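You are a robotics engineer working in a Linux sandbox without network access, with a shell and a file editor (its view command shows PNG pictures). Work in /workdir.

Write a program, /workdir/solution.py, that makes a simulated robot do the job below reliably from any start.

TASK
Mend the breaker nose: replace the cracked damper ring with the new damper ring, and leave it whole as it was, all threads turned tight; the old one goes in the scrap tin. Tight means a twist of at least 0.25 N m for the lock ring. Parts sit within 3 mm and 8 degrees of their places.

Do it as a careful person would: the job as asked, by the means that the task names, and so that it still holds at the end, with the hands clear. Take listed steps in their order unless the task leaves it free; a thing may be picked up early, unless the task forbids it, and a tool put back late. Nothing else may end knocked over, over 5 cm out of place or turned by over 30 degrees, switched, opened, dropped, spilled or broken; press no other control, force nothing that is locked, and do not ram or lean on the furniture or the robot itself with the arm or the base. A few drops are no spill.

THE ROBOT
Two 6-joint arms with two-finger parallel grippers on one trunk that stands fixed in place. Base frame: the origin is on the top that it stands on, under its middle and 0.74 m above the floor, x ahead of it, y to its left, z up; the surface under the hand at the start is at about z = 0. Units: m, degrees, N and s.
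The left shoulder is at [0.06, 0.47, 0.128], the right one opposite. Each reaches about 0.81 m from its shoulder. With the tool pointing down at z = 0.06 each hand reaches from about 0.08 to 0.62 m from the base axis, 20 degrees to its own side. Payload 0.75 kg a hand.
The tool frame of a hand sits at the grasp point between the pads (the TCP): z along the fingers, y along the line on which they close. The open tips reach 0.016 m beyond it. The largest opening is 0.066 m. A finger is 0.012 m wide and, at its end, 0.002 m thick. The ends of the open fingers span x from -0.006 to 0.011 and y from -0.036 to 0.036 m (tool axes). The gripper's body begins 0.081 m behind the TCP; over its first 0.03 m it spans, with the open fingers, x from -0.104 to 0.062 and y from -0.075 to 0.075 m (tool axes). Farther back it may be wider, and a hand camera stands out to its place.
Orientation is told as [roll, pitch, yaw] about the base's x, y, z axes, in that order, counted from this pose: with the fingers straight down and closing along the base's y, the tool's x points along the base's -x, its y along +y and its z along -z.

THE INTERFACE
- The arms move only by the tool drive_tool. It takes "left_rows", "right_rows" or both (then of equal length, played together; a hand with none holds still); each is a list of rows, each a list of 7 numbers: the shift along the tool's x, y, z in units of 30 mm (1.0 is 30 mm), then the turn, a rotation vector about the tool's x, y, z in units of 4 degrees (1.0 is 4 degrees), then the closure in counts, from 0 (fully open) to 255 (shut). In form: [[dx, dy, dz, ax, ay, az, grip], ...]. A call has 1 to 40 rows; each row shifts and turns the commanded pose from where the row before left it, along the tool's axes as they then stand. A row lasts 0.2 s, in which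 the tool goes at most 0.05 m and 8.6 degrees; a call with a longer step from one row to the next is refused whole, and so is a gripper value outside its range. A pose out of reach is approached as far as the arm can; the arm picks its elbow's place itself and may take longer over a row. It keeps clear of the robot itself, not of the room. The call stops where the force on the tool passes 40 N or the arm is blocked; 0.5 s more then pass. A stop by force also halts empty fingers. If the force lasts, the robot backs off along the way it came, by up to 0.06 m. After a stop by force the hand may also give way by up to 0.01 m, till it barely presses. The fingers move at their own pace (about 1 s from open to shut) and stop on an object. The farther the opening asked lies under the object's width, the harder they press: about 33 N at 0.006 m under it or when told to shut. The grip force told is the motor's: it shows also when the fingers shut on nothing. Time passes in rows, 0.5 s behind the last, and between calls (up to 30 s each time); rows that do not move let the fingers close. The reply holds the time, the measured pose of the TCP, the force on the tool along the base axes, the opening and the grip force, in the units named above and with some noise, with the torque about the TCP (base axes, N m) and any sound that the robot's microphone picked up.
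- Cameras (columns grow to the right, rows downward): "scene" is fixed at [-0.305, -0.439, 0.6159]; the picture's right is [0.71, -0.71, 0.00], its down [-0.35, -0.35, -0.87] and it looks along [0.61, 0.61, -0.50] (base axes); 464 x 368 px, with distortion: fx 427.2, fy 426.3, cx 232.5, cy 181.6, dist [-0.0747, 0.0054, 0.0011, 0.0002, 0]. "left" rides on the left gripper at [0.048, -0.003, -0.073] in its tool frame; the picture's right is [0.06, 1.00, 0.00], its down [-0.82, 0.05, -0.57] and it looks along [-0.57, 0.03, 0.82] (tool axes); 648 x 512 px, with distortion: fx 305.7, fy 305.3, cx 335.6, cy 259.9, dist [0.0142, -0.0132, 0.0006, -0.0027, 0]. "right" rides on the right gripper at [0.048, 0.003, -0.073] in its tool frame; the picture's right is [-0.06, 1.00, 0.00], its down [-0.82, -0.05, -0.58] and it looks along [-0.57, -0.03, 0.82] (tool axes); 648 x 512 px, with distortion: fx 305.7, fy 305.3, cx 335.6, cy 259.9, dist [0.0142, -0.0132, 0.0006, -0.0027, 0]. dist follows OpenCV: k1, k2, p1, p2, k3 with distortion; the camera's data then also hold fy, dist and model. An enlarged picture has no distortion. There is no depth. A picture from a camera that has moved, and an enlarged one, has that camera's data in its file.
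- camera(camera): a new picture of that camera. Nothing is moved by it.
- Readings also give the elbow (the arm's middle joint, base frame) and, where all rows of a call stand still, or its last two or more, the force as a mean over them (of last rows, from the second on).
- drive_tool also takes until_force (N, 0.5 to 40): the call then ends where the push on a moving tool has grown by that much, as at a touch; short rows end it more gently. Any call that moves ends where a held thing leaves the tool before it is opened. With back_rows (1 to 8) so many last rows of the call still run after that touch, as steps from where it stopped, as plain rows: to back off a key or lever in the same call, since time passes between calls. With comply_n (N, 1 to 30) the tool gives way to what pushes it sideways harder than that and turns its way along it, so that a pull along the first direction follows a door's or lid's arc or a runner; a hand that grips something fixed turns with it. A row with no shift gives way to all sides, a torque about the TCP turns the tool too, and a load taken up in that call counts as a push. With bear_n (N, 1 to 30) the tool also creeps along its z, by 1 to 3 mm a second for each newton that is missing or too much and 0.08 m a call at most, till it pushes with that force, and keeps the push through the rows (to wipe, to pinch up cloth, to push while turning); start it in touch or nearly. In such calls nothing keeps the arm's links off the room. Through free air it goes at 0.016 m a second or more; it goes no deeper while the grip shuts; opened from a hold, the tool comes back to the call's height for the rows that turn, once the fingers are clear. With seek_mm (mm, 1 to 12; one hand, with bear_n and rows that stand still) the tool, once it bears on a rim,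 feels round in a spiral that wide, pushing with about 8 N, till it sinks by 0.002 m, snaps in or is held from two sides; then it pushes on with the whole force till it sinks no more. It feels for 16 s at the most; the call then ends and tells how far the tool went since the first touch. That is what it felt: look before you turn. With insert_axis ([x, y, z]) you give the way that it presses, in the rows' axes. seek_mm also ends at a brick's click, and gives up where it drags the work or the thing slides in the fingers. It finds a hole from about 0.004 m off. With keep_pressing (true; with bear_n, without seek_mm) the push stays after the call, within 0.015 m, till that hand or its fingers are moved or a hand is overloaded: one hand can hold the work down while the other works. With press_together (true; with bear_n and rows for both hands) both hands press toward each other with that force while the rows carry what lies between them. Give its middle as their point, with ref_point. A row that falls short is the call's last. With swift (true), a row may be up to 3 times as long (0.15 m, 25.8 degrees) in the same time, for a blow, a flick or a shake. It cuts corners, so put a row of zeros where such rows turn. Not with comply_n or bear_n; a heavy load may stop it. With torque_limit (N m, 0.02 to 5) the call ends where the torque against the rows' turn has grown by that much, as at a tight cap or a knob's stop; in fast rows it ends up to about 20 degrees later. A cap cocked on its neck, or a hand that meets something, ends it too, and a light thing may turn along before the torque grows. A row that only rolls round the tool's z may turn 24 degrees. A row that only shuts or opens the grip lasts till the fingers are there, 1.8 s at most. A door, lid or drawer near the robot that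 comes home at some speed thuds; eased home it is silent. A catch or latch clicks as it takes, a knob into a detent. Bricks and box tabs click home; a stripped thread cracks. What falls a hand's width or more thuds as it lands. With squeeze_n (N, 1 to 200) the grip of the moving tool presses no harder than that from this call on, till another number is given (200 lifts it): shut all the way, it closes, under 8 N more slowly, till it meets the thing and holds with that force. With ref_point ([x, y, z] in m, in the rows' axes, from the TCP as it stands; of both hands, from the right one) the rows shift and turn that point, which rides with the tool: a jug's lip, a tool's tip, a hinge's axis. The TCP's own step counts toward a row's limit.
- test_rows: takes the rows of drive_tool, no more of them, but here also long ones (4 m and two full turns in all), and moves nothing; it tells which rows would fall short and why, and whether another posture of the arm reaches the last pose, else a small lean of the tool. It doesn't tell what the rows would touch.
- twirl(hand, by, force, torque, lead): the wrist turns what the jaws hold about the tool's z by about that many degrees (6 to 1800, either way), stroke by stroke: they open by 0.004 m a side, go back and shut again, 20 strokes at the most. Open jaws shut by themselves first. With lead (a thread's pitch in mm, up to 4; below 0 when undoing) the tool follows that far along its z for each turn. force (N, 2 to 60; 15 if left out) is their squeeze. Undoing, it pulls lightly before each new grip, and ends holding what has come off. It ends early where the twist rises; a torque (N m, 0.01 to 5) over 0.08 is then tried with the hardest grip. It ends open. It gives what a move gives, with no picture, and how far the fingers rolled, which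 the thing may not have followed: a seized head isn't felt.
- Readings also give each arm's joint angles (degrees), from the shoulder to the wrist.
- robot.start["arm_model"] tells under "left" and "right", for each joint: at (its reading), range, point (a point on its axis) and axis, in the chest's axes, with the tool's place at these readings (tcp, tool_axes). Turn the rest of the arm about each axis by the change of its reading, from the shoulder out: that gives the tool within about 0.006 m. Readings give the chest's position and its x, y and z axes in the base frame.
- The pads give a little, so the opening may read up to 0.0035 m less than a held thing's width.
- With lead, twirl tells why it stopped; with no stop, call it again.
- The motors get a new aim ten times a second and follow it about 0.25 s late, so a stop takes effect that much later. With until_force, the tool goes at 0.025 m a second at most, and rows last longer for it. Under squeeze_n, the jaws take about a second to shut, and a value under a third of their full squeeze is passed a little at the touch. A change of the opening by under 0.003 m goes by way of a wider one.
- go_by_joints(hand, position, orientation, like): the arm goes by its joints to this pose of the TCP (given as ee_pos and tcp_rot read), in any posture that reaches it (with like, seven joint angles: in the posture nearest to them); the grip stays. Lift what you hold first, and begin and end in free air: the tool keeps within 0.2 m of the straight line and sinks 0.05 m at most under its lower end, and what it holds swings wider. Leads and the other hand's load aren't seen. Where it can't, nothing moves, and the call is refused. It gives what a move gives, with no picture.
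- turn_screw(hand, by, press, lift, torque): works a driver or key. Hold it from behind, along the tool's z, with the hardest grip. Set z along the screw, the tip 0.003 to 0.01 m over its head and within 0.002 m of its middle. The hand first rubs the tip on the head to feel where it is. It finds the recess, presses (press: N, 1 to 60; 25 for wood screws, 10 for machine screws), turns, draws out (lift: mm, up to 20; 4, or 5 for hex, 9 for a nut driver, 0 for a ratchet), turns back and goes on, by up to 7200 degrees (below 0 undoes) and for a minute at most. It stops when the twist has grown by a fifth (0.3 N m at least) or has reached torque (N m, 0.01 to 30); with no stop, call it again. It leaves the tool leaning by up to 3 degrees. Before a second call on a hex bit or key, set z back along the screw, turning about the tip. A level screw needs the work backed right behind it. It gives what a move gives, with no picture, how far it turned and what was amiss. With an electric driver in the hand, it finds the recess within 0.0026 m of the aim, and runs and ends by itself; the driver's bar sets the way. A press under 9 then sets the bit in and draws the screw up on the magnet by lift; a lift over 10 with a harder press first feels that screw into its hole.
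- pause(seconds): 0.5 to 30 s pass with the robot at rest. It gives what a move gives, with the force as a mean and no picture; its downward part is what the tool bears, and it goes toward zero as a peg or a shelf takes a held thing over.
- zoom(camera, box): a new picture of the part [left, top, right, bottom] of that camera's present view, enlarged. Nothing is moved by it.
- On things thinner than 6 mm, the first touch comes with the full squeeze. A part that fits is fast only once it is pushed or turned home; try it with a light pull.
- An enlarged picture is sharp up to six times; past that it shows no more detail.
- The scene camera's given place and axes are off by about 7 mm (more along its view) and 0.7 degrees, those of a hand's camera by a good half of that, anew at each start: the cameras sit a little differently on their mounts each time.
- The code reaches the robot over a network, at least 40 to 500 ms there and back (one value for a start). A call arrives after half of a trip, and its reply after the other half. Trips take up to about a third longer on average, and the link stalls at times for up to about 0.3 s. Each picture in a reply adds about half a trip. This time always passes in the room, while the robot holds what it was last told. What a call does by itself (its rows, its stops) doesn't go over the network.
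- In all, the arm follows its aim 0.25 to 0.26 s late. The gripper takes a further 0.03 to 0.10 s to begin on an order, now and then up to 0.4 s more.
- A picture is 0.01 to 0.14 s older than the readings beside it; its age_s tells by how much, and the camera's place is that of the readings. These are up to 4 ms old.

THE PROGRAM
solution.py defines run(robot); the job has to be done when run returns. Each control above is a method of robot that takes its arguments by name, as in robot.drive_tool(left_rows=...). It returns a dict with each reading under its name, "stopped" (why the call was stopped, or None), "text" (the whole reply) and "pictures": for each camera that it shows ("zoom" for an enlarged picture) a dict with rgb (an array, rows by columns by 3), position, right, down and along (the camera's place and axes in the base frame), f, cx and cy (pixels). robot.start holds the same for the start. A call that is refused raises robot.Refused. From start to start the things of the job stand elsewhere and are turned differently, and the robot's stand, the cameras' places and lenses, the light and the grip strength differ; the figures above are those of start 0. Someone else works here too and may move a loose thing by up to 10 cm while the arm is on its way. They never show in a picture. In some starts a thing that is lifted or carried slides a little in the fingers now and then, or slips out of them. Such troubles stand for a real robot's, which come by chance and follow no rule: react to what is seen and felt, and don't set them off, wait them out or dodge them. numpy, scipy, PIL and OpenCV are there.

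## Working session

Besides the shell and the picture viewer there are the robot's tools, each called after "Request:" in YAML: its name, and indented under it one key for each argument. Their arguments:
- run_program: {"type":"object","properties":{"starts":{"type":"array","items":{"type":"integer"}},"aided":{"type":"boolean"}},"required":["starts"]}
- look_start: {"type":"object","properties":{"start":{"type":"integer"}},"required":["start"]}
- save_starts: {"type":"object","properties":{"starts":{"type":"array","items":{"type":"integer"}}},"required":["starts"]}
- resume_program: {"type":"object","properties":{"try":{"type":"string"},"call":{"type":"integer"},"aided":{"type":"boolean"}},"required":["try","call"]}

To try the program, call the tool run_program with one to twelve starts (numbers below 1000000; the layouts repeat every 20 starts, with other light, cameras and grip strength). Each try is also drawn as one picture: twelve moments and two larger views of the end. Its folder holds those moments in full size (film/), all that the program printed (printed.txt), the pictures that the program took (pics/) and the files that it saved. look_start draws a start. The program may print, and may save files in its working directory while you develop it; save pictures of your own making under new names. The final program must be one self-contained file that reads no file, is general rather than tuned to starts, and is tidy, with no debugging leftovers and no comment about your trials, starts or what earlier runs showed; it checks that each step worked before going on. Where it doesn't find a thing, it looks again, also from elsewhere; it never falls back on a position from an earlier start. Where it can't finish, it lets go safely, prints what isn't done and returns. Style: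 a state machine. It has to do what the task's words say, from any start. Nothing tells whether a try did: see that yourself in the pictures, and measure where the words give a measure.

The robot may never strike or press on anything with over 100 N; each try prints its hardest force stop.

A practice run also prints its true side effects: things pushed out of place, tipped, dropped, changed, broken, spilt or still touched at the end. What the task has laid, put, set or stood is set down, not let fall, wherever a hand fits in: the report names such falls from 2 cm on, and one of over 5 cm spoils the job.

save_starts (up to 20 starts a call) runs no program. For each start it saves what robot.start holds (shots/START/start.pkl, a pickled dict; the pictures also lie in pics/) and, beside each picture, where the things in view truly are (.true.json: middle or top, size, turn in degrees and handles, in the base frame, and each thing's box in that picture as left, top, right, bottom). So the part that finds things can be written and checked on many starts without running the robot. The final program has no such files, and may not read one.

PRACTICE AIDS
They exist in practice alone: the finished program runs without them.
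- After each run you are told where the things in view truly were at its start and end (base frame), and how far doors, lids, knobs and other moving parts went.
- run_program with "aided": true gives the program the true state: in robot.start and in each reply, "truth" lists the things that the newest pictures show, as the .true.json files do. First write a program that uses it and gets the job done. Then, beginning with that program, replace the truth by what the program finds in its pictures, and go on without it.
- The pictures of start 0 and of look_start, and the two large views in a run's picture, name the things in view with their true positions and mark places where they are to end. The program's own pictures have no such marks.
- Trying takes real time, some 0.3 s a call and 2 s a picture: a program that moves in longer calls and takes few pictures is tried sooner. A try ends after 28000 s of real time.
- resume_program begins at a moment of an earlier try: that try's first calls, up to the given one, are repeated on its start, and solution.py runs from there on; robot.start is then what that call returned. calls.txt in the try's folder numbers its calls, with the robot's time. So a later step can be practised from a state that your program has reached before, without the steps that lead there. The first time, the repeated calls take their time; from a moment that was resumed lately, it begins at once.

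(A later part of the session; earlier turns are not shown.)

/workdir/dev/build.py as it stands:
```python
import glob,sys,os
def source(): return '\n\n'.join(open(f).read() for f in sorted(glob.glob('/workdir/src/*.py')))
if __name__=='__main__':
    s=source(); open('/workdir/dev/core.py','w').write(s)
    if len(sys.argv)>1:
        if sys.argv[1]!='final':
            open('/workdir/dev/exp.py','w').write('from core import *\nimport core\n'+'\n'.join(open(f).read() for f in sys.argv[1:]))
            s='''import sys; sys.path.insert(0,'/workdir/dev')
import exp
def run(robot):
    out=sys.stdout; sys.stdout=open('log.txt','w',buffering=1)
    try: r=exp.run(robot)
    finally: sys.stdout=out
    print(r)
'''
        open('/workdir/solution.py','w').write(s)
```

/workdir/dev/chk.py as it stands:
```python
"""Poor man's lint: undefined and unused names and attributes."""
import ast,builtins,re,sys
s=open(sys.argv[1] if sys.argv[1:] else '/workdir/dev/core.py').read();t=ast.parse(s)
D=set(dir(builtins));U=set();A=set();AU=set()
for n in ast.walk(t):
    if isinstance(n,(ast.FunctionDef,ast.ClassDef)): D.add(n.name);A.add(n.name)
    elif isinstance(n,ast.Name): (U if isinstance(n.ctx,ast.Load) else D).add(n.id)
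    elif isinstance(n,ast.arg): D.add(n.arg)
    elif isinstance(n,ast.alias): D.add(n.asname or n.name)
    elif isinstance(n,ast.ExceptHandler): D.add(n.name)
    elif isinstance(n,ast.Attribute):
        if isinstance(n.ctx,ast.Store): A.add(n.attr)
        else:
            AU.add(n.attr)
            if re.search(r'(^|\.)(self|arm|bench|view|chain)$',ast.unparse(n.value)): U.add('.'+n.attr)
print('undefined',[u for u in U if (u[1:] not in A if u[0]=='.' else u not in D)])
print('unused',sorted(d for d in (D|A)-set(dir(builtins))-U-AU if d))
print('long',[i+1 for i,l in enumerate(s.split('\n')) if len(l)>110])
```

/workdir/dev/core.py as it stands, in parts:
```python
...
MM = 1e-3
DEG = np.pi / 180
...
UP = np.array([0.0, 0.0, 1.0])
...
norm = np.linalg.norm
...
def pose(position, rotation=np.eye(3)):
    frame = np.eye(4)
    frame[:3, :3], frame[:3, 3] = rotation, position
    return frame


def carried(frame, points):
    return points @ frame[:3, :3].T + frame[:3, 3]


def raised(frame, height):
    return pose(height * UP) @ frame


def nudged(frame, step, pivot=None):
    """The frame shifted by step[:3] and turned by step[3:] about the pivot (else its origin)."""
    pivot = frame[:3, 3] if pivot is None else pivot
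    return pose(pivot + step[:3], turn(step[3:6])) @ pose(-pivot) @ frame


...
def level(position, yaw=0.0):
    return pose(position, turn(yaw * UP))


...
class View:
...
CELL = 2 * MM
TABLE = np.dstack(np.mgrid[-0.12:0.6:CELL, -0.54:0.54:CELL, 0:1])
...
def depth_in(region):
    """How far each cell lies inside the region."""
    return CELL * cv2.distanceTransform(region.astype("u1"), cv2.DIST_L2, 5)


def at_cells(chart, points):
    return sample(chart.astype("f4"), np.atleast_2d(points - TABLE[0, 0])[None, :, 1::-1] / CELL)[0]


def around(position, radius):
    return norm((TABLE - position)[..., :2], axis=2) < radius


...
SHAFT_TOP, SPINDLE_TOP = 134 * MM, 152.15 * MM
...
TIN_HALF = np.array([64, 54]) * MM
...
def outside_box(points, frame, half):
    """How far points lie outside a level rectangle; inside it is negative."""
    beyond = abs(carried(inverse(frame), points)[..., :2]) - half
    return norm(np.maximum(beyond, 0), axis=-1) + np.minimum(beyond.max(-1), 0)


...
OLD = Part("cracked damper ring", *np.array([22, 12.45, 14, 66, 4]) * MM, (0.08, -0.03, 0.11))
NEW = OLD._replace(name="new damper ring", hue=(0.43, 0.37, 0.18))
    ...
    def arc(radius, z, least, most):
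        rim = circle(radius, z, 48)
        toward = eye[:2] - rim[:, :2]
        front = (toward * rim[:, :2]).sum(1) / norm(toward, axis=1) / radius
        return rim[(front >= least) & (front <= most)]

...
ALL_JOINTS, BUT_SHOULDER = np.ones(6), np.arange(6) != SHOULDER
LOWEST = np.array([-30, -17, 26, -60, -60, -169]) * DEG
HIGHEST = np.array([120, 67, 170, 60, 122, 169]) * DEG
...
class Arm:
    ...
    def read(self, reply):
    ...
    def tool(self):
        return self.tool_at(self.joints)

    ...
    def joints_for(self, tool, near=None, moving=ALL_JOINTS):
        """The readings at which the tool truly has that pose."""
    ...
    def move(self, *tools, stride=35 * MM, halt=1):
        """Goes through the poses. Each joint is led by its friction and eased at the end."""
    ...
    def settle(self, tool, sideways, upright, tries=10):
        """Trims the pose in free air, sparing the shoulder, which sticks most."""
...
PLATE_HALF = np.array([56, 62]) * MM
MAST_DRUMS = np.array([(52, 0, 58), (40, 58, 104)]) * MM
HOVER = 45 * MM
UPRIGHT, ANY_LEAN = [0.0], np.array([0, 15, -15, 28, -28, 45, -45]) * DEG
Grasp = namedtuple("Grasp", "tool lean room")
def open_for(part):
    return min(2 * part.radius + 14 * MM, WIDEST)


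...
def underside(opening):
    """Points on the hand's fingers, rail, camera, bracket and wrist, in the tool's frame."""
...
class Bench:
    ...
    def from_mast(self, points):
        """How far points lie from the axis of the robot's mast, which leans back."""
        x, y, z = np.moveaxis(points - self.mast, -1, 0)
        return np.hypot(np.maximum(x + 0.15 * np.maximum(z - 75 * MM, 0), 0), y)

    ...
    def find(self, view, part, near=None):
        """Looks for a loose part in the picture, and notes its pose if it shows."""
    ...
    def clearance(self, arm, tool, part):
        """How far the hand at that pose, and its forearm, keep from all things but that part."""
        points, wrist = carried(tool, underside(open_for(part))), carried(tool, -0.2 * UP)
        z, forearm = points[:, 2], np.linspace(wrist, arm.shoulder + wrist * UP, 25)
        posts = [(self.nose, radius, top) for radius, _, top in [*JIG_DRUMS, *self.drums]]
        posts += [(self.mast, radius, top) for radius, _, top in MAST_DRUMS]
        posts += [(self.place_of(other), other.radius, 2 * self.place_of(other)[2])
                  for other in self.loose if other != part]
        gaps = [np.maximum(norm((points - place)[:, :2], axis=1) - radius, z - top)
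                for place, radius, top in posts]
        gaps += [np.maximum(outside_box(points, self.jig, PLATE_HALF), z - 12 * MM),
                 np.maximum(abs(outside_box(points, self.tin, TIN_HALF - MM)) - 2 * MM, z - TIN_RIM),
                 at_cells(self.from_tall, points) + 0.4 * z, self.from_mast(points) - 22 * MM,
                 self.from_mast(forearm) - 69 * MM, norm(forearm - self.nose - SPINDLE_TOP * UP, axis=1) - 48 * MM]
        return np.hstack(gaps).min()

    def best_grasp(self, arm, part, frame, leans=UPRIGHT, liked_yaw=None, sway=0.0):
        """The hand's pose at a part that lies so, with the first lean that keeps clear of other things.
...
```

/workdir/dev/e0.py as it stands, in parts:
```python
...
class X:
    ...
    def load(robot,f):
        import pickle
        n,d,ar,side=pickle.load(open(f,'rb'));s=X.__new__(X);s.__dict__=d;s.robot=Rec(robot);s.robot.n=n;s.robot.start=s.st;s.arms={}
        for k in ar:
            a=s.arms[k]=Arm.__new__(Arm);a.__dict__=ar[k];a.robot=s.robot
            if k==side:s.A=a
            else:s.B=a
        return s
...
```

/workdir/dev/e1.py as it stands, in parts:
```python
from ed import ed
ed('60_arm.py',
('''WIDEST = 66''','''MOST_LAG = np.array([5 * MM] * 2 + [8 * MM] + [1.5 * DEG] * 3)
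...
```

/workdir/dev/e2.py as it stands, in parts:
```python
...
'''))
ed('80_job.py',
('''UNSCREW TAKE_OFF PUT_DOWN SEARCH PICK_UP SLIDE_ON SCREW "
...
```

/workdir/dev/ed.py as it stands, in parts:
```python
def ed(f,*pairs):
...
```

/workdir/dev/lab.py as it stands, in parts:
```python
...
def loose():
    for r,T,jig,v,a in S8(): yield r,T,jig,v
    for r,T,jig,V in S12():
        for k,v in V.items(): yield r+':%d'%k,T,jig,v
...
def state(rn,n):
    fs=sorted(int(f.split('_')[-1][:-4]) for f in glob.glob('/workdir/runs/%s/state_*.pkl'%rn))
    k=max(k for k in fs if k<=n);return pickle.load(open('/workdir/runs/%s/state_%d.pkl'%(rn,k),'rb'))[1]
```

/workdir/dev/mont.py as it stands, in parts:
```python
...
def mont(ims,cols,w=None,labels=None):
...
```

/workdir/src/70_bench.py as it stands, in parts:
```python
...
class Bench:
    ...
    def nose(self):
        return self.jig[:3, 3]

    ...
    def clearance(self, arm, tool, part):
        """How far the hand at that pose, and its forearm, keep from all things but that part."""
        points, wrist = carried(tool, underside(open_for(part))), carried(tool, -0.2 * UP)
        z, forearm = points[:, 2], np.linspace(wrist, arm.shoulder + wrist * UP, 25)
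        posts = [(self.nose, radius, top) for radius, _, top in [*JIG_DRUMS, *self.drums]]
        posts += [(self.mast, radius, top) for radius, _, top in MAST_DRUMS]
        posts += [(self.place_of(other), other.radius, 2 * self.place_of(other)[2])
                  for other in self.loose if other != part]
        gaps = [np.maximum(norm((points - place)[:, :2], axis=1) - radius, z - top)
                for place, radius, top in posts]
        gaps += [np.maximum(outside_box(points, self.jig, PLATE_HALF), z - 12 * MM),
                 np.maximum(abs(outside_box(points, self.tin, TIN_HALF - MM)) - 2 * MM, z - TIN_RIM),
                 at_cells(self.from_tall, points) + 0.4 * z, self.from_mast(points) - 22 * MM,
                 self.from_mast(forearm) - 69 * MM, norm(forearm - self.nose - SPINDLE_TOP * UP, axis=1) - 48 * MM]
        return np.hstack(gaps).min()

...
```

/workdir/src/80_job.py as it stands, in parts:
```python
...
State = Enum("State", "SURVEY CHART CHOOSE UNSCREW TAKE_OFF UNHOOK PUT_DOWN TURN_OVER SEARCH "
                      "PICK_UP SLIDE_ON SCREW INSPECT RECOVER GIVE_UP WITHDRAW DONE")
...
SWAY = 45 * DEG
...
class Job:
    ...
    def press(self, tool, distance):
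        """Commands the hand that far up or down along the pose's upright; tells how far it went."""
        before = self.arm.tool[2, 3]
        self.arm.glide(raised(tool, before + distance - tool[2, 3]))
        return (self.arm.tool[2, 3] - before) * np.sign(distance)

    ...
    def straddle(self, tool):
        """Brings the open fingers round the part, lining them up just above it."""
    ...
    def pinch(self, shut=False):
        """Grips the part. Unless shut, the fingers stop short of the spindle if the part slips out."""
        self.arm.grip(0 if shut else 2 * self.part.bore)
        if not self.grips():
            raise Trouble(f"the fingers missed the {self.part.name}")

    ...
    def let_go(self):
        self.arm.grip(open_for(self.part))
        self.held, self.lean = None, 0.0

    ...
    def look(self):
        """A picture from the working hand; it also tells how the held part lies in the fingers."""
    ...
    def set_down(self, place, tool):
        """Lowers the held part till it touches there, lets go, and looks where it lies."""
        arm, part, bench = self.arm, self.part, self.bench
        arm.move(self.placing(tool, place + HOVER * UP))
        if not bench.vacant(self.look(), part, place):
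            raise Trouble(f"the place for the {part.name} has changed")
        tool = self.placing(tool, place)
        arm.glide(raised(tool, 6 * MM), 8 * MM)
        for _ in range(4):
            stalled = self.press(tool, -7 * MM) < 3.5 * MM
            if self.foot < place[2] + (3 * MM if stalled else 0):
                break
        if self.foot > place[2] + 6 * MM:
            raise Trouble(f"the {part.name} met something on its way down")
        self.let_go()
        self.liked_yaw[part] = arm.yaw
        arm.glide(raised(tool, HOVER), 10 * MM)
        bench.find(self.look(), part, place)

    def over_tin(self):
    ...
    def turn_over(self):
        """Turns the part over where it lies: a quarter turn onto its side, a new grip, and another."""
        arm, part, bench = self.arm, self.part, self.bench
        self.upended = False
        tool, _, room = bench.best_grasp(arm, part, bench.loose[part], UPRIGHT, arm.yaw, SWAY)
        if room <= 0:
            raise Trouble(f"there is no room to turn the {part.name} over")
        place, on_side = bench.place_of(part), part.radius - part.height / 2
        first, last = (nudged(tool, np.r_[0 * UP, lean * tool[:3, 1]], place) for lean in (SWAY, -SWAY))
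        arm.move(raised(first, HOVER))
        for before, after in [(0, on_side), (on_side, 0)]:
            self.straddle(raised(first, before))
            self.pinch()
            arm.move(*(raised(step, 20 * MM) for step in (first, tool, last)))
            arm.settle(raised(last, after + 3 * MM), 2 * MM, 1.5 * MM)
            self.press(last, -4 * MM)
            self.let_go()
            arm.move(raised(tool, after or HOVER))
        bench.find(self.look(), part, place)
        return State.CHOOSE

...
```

```bash
cd /workdir; ls dev; cat src/35_table.py; ls runs | awk -F_ '{print $1}' | uniq -c | tr '\n' ' '
```

```text
R11.pkl
S.pkl
S12.pkl
__pycache__
a1.py
a2.py
a3.py
a4.py
a5.py
a6.py
askew.pkl
build.py
cfg.py
chk.py
core.py
core_t35.py
draw.py
e0.py
e1.py
e2.py
e3.py
e4.py
ed.py
exp.py
fp
j.py
kin0.py
lab.py
lg.sh
ln.sh
m1.png
m2.py
mont.py
plot.py
pm.py
rec.py
resume.txt
slip.txt
src_backup_026
t1.py
t10.py
t11.py
t12.py
t13.py
t14.py
t15.py
t16.py
t17.py
t18.py
t19.py
t2.py
t20.py
t21.py
t22.py
t23.py
t24.py
t25.py
t26.py
t27.py
t28.py
t29.py
t3.py
t30.py
t31.py
t32.py
t33.py
t34.py
t35.py
t35_0.txt
t35_1.txt
t36.py
t4.py
t5.py
t6.py
t7.py
t8.py
t9.py
vis0.py
x_drop.py
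x_flip.py
x_hand.py
x_slip.py
# ---------------------------------------------------------------- the table seen from above

CELL = 2 * MM
TABLE = np.dstack(np.mgrid[-0.12:0.6:CELL, -0.54:0.54:CELL, 0:1])
PATCH = np.dstack(np.mgrid[-50:51, -50:51, 0:1]) * CELL


def from_above(view, z):
    """The picture's tints laid on the table's cells at that height, and which cells it shows."""
    pixels = view.pixels(TABLE + z * UP)
    return sample(view.tints, pixels), view.shows(pixels)


def wooden(tints):
    red, yellow, light = np.moveaxis(tints, -1, 0)
    return (abs(red) < 0.08) & (abs(yellow) < 0.11) & (red + yellow > -0.13) & (light > -1)


def blurred(chart, width):
    return cv2.GaussianBlur(chart.astype("f4"), (0, 0), width / CELL)


def depth_in(region):
    """How far each cell lies inside the region."""
    return CELL * cv2.distanceTransform(region.astype("u1"), cv2.DIST_L2, 5)


def at_cells(chart, points):
    return sample(chart.astype("f4"), np.atleast_2d(points - TABLE[0, 0])[None, :, 1::-1] / CELL)[0]


def around(position, radius):
    return norm((TABLE - position)[..., :2], axis=2) < radius


def hoop(radius):
    return (abs(norm(PATCH, axis=2) - radius) < 2.5 * MM).astype("u1")


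def peaks(score, count, apart):
    """The places of a chart's highest scores."""
    score = score.copy()
    for _ in range(count):
        best = np.unravel_index(score.argmax(), score.shape)
        if score[best] <= 0:
            return
        yield TABLE[best]
        score[around(TABLE[best], apart)] = 0
      1 002       2 003       4 004       3 005       1 006       2 007       2 008       1 009       1 010       1 011      12 012       1 013       2 014      12 015      12 016      12 017      12 018      12 019      12 020       8 021       8 022       8 023       1 024       1 025      12 026       1 027       1 028       4 029       4 030 
```

```bash
cd /workdir; cat dev/t36.py; cat dev/t34.py | head -40; cat dev/ed.py
```

```text
from lab import *
ims=[];lb=[]
for rn in ['020_start121','020_start123','020_start124','020_start127','020_start128','020_start129','020_start130','020_start72','020_start77','022_start140','022_start154','022_start143']:
    b=state(rn,260).bench;run,L=load('/workdir/runs/'+rn);T={t['name']:t for e in L[::-1] for t in e[3].get('truth') or [] if 'centre' in t}
    im=np.zeros((*b.wood.shape,3),'u1');im[b.from_tall>0]=70;im[b.known]=130;im[b.wood]=(90,150,200);im[b.from_tall<=0,2]=120
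    t=T['breaker leaflet'];F=level(np.array(t['centre'])-T['dust cap']['centre']+b.nose,t['yaw']*DEG)
    im[abs(outside_box(TABLE,F,np.array(t['size'][:2])/2))<2*MM]=(0,255,0);ims.append(im);lb.append(rn[4:])
print(t)
cv2.imwrite('m1.png',mont(ims,4,400,lb))
from lab import *
ims=[];lb=[]
for rn,n,P,v,at,jig,tilt in pickle.load(open('askew.pkl','rb')):
    b=state(rn,n).bench;b.chart(v);t=time.time();FITS[:]=[]
    f=find_part(v,P,b.from_tall>0,0.,around(b.loose[P],7*MM) if P in b.loose else b.wood&False);dt=time.time()-t
    if f is None: print(rn,n,'none');continue
    F=sorted(FITS,key=lambda f:-f.count*f.share**2)
    print(rn[-3:],n,tilt,P in b.loose,'%.0f %.1fs'%(norm(v.camera[:3,3]-at)/MM,dt),carried(f,P.height/2*UP)/MM,'t%.0f b%.0f'%(np.arccos(f[2,2])/DEG,bearing(f[:,2])/DEG),F and '%.2f %d'%(F[0].share,F[0].count))
    ims.append(overlay(v,tube_outline(P,v.eye(f)),f,half=0,size=200));lb.append(n)
cv2.imwrite('m1.png',mont(ims[6:20],7,labels=lb[6:20]))
def ed(f,*pairs):
    f='/workdir/src/'+f;s=open(f).read()
    for p in pairs:
        if len(p)==2:
            assert s.count(p[0])==1,(s.count(p[0]),p[0]);s=s.replace(*p)
        else:
            i=s.index(p[0]);j=s.index(p[1],i+1) if p[1] else len(s);s=s[:i]+p[2]+s[j:]
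    open(f,'w').write(s)
```

```bash
cd /workdir/dev; cp -r ../src src_backup_030; python3 - <<'E'
from ed import ed
ed('60_arm.py',("LOWEST = np.array([-30, -17, 26, -60, -60, -169]) * DEG","LOWEST = np.array([-30, -17, 26, -60, 12, -169]) * DEG"))
ed('70_bench.py',("""                 at_cells(self.from_tall, points) + 0.4 * z, self.from_mast(points) - 22 * MM,
                 self.from_mast(forearm) - 69 * MM, norm(forearm - self.nose - SPINDLE_TOP * UP, axis=1) - 48 * MM]
""","""                 np.maximum(*(at_cells(self.from_tall, points - z[:, None] * slant) for slant in (0, LEAFLET_SLANT))),
                 self.from_mast(points) - 22 * MM, self.from_mast(forearm) - 69 * MM,
                 norm(forearm - self.nose - SPINDLE_TOP * UP, axis=1) - 48 * MM]
"""),("HOVER = 45 * MM\n","LEAFLET_SLANT = np.array([0.4, 0, 0])\nHOVER = 45 * MM\n"))
E
cd ..; python3 dev/build.py dev/j.py; cd dev; cat > t37.py <<'E'
from lab import *
import core,os
seen={}
for d in sorted(glob.glob('/workdir/runs/0[12]*_start*'))[::-1]:
    rn=os.path.basename(d);s=int(rn.split('start')[1])
    if int(rn[:3]) not in (26,22,21,20,19) or seen.get(s%20,0)>=2: continue
    try: j=state(rn,45)
    except Exception as e: continue
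    b=j.bench
    if b.from_tall is None or b.wood.shape!=TABLE.shape[:2]:
        if b.from_tall is None: continue
        print(rn,b.wood.shape,TABLE.shape);break
    seen[s%20]=seen.get(s%20,0)+1
E
python3 t37.py; grep -n "^TABLE" src_backup_026/*
```

```text
026_start175 (330, 440) (360, 540, 3)
src_backup_026/35_table.py:4:TABLE = np.dstack(np.mgrid[-0.06:0.6:CELL, -0.44:0.44:CELL, 0:1])
```

```bash
cd /workdir/dev; cat >> lab.py <<'E'
def fresh(j):
    """A job pickled by runs <= 028, brought up to date."""
    b=j.bench
    if b.wood.shape!=TABLE.shape[:2]:
        for k in('wood','known'):
            a=np.zeros(TABLE.shape[:2],bool);a[30:,50:490]=getattr(b,k);setattr(b,k,a)
        unknown=depth_in(~b.known);b.from_tall=depth_in(unknown<32*MM)-np.maximum(unknown,32*MM)
    b.loose={p:(v if v.ndim==2 else pose(v)) for p,v in b.loose.items()};b.tried=[]
    j.fallen=set();j.upended=False
    return j
def layouts(n,each=1):
    import os
    seen={}
    for d in sorted(glob.glob('/workdir/runs/0[12]*_start*'))[::-1]:
        rn=os.path.basename(d);s=int(rn.split('start')[1])
        if int(rn[:3]) not in (26,22,21,20,19,18) or len(seen.get(s%20,[]))>=each: continue
        try: j=state(rn,n)
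        except Exception as e: continue
        if j.bench.from_tall is None or getattr(j.bench,'mast',None) is None: continue
        seen.setdefault(s%20,[]).append((rn,fresh(j)))
    return [(k,rn,j) for k in sorted(seen) for rn,j in seen[k]]
E
cat > t37.py <<'E'
from lab import *
for k,rn,j in layouts(36,2):
    b=j.bench;out=[]
    for P,f in [(NEW,b.loose.get(NEW)),(OLD,b.tin)]:
        for a in j.arms:
            g=b.best_grasp(a,P,f) if f is not None else None
            out.append('%5.0f'%max(g.room/MM,-99) if g else ' none')
            if g and g.tool is not None: out[-1]+=' (w%3.0f)'%(a.joints_for(g.tool)[4]/DEG)
            else: out[-1]+=' '*7
    print('%2d'%k,rn[:3],'%3s'%rn[9:],*out)
E
time python3 t37.py
```

```text
Traceback (most recent call last):
  File "/workdir/dev/t37.py", line 2, in <module>
    for k,rn,j in layouts(36,2):
                  ~~~~~~~^^^^^^
  File "/workdir/dev/lab.py", line 73, in layouts
    seen.setdefault(s%20,[]).append((rn,fresh(j)))
                                        ~~~~~^^^
  File "/workdir/dev/lab.py", line 59, in fresh
    a=np.zeros(TABLE.shape[:2],bool);a[30:,50:490]=getattr(b,k);setattr(b,k,a)
                                                   ~~~~~~~^^^^^
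AttributeError: 'Bench' object has no attribute 'known'

real	0m0.650s
user	0m0.732s
sys	0m0.076s
```

```bash
cd /workdir/dev; python3 - <<'E'
s=open('lab.py').read()
s=s.replace("""        for k in('wood','known'):
            a=np.zeros(TABLE.shape[:2],bool);a[30:,50:490]=getattr(b,k);setattr(b,k,a)
""","""        a=np.zeros(TABLE.shape[:2],bool);a[30:,50:490]=b.wood;b.wood=a
        b.known=a|around(b.mast,60*MM)|(outside_box(TABLE,b.jig,PLATE_HALF)<15*MM)|(outside_box(TABLE,b.tin,TIN_HALF)<15*MM)
""").replace("or getattr(j.bench,'mast',None) is None","or getattr(j.bench,'mast',None) is None or j.bench.wood.shape[0]<330")
open('lab.py','w').write(s)
E
time python3 t37.py
```

```text
 0 026 160     7 (w 57)   -99           15 (w 77)    15 (w 57)
 0 022 140     7 (w 57)   -99           15 (w 76)    15 (w 57)
 1 026 161    83 (w 46)   -99          -99           15 (w 48)
 1 022 141    83 (w 46)   -99          -99           15 (w 49)
 2 026 162    48 (w 50)   -99          -99           15 (w 50)
 2 022 142    48 (w 51)   -99          -99           15 (w 50)
 3 026 163    23 (w 58)   -99          -99           15 (w 50)
 3 022 143    23 (w 58)   -99          -99           15 (w 50)
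 4 026 164     9 (w 56)   -99          -99           15 (w 47)
 4 020 124     9 (w 56)   -99          -99           16 (w 47)
 5 022 145     9 (w 58)   -99          -99           16 (w 58)
 5 020 125    10 (w 59)   -99          -99           16 (w 58)
 6 026 166    22 (w 51)   -99          -99           15 (w 44)
 6 019  66    22 (w 51)   -99          -99           15 (w 44)
 7 022 147   -10 (w 43)   -99          -99           16 (w 43)
 7 020 127    -4 (w 43)   -99          -99           16 (w 44)
 8 020 128    56 (w 51)   -99          -99           16 (w 46)
 8 018  48    55 (w 51)   -99          -99           16 (w 46)
 9 020 129    18 (w 64)   -99          -99           15 (w 47)
 9 019  69    18 (w 64)   -99          -99           15 (w 47)
10 026 170    25 (w 60)   -99          -99           16 (w 62)
10 022 150    26 (w 60)   -99          -99           16 (w 62)
11 021 131    12 (w 52)   -99          -99           15 (w 47)
11 018  51    20 (w 52)     1 (w 86)   -99           15 (w 46)
12 021 132    23 (w 52)   -99          -99           16 (w 49)
12 020  72    23 (w 52)   -99          -99           16 (w 49)
13 021 133    36 (w 62)   -99          -99           15 (w 54)
13 018  53    36 (w 62)   -99          -99           14 (w 55)
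14 022 154    12 (w 76)    13 (w 61)   -99           15 (w 46)
14 021 134    12 (w 75)    14 (w 61)   -99           12 (w 46)
15 026 175    12 (w 59)    12 (w 68)   -99           16 (w 50)
15 021 135    12 (w 59)    12 (w 68)   -99           16 (w 50)
16 026 156    49 (w 51)   -99          -99           15 (w 52)
16 021 136    50 (w 51)   -99          -99           15 (w 52)
17 026 157    27 (w 54)    26 (w 78)   -99           15 (w 47)
17 021 137    27 (w 54)    25 (w 78)   -99           15 (w 47)
18 026 158    14 (w 66)    16 (w 62)   -99           15 (w 46)
18 021 138    13 (w 66)    16 (w 62)   -99           15 (w 46)
19 026 159   -99           22 (w 52)   -99           15 (w 44)
19 019  79   -99           22 (w 51)   -99           15 (w 44)
real	0m20.579s
user	0m20.327s
sys	0m0.428s
```

```bash
cd /workdir/dev; cat > t38.py <<'E'
from lab import *
ims=[];lb=[]
for k,rn,j in layouts(36,2):
    if k not in(7,11,16): continue
    b=j.bench;run,L=load('/workdir/runs/'+rn);T={t['name']:t for e in L[::-1] for t in e[3].get('truth') or [] if 'centre' in t}
    if not T: continue
    im=np.zeros((*b.wood.shape,3),'u1');im[b.from_tall>0]=70;im[b.known]=130;im[b.wood]=(90,150,200);im[b.from_tall<=0,2]=120
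    t=T['breaker leaflet'];F=level(np.array(t['centre'])-T['dust cap']['centre']+b.nose,t['yaw']*DEG)
    im[abs(outside_box(TABLE,F,np.array(t['size'][:2])/2))<2*MM]=(0,255,0)
    g=b.best_grasp(j.arms[0],NEW,b.loose[NEW]);g2=b.best_grasp(j.arms[0],NEW,b.loose[NEW],ANY_LEAN);print(rn,g.room/MM,g2.room/MM,g2.lean/DEG)
    for p in carried(g.tool,underside(open_for(NEW))):
        i=((p-TABLE[0,0])/CELL).astype(int);im[i[0],i[1]]=(255,255,0)
    ims.append(im[50:330,150:500]);lb.append(rn[4:])
cv2.imwrite('m1.png',mont(ims,3,480,lb))
E
python3 t38.py
```

```text
022_start147 -10.499999858438969 21.132178604602814 28.0
020_start127 -4.125000908970833 14.876068569719791 14.999999999999998
021_start131 12.443030253052711 12.443030253052711 0.0
018_start51 19.925091415643692 19.925091415643692 0.0
021_start136 49.812495708465576 49.812495708465576 0.0
```

View /workdir/dev/m1.png

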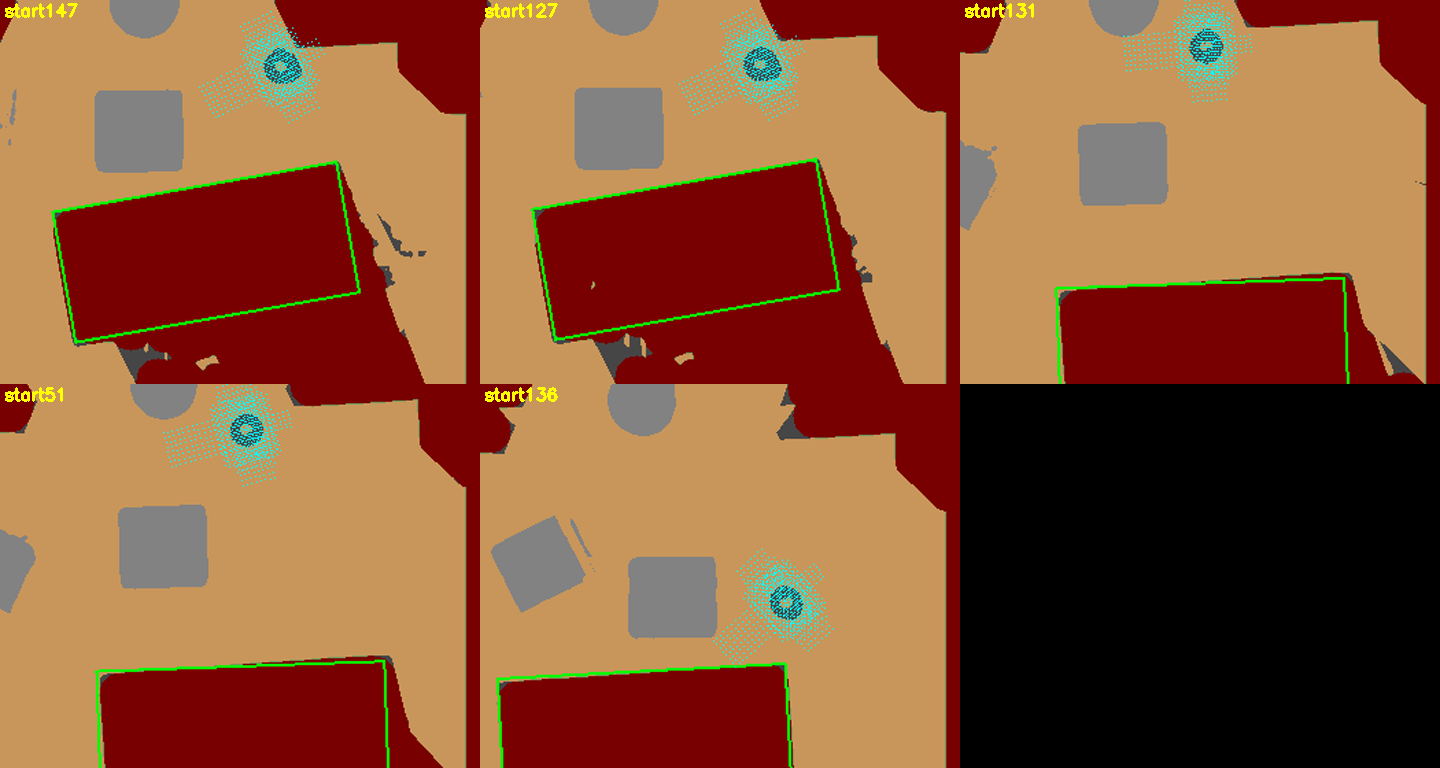

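```bash
cd /workdir/dev; python3 - <<'E'
from ed import ed
ed('70_bench.py',("""                 np.maximum(*(at_cells(self.from_tall, points - z[:, None] * slant) for slant in (0, LEAFLET_SLANT))),
                 self.from_mast(points) - 22 * MM, self.from_mast(forearm) - 69 * MM,
""","""                 at_cells(self.from_tall, points + np.outer(slant, [1, 0, 0])),
                 self.from_mast(points) - 22 * MM, self.from_mast(forearm) - 69 * MM,
"""),("LEAFLET_SLANT = np.array([0.4, 0, 0])\n","SLANT = 0.4  # how far the leaflet leans back for its height\n"),
("""        posts = [(self.nose, radius, top)""","""        slant = np.clip(self.nose[0] - points[:, 0], -SLANT * z, SLANT * z)
        posts = [(self.nose, radius, top)"""))
E
cd ..; python3 dev/build.py dev/j.py; cd dev; python3 t37.py
```

```text
 0 026 160     7 (w 57)   -99           15 (w 77)    15 (w 57)
 0 022 140     7 (w 57)   -99           15 (w 76)    15 (w 57)
 1 026 161    84 (w 46)   -99          -99           15 (w 48)
 1 022 141    84 (w 46)   -99          -99           15 (w 49)
 2 026 162    48 (w 50)   -99          -99           15 (w 50)
 2 022 142    48 (w 51)   -99          -99           15 (w 50)
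 3 026 163    23 (w 58)   -99          -99           15 (w 50)
 3 022 143    23 (w 58)   -99          -99           15 (w 50)
 4 026 164     9 (w 56)   -99          -99           15 (w 47)
 4 020 124     9 (w 56)   -99          -99           16 (w 47)
 5 022 145     9 (w 58)   -99          -99           16 (w 58)
 5 020 125    10 (w 59)   -99          -99           16 (w 58)
 6 026 166    22 (w 51)   -99          -99           15 (w 44)
 6 019  66    22 (w 51)   -99          -99           15 (w 44)
 7 022 147    17 (w 43)   -99          -99           16 (w 43)
 7 020 127    23 (w 43)   -99          -99           16 (w 44)
 8 020 128    56 (w 51)   -99          -99           16 (w 46)
 8 018  48    55 (w 51)   -99          -99           16 (w 46)
 9 020 129    18 (w 64)   -99          -99           15 (w 47)
 9 019  69    18 (w 64)   -99          -99           15 (w 47)
10 026 170    25 (w 60)   -99          -99           16 (w 62)
10 022 150    26 (w 60)   -99          -99           16 (w 62)
11 021 131    29 (w 52)   -99          -99           15 (w 47)
11 018  51    28 (w 52)    21 (w 86)   -99           15 (w 46)
12 021 132    23 (w 52)   -99          -99           16 (w 49)
12 020  72    23 (w 52)   -99          -99           16 (w 49)
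13 021 133    36 (w 62)   -99          -99           15 (w 54)
13 018  53    36 (w 62)   -99          -99           14 (w 55)
14 022 154    12 (w 76)    13 (w 61)   -99           15 (w 46)
14 021 134    12 (w 75)    14 (w 61)   -99           15 (w 46)
15 026 175    12 (w 59)    12 (w 68)   -99           16 (w 50)
15 021 135    12 (w 59)    12 (w 68)   -99           16 (w 50)
16 026 156    49 (w 51)   -99          -99           15 (w 52)
16 021 136    50 (w 51)   -99          -99           15 (w 52)
17 026 157    27 (w 54)    26 (w 78)   -99           15 (w 47)
17 021 137    27 (w 54)    25 (w 78)   -99           15 (w 47)
18 026 158    14 (w 66)    16 (w 62)   -99           15 (w 46)
18 021 138    13 (w 66)    16 (w 62)   -99           15 (w 46)
19 026 159   -99           22 (w 52)   -99           15 (w 44)
19 019  79   -99           22 (w 51)   -99           15 (w 44)
```

```bash
cd /workdir/dev; python3 - <<'E'
from ed import ed
ed('80_job.py',("        first, last = (nudged(tool","        bench.find(self.look(), part, place)\n        return State.CHOOSE",
"""        arc = [nudged(tool, np.r_[0 * UP, lean * tool[:3, 1]], place) for lean in np.linspace(SWAY, -SWAY, 5)]
        arm.move(*(raised(step, HOVER) for step in arc[1::-1]))
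        for before, after, back in [(0, on_side, arc), (on_side, 0, arc[2:])]:
            self.straddle(raised(arc[0], before))
            self.pinch()
            arm.move(*(raised(step, 20 * MM) for step in arc))
            arm.settle(raised(arc[-1], after + 3 * MM), 2 * MM, 1.5 * MM)
            self.press(arc[-1], -4 * MM)
            self.let_go()
            arm.move(*(raised(step, after or HOVER) for step in back[::-1]))
"""))
E
cd ..; python3 dev/build.py dev/j.py; python3 dev/chk.py; cat solution.py | head -30
```

```text
undefined []
unused ['_', '__init__', 'choose', 'give_up', 'inspect', 'pick_up', 'put_down', 'recover', 'screw', 'search', 'survey', 'take_off', 'turn_over', 'unhook', 'unscrew', 'withdraw']
long [530, 555, 602, 733, 1074, 1329, 1462]
import sys; sys.path.insert(0,'/workdir/dev')
import exp
def run(robot):
    out=sys.stdout; sys.stdout=open('log.txt','w',buffering=1)
    try: r=exp.run(robot)
    finally: sys.stdout=out
    print(r)
```

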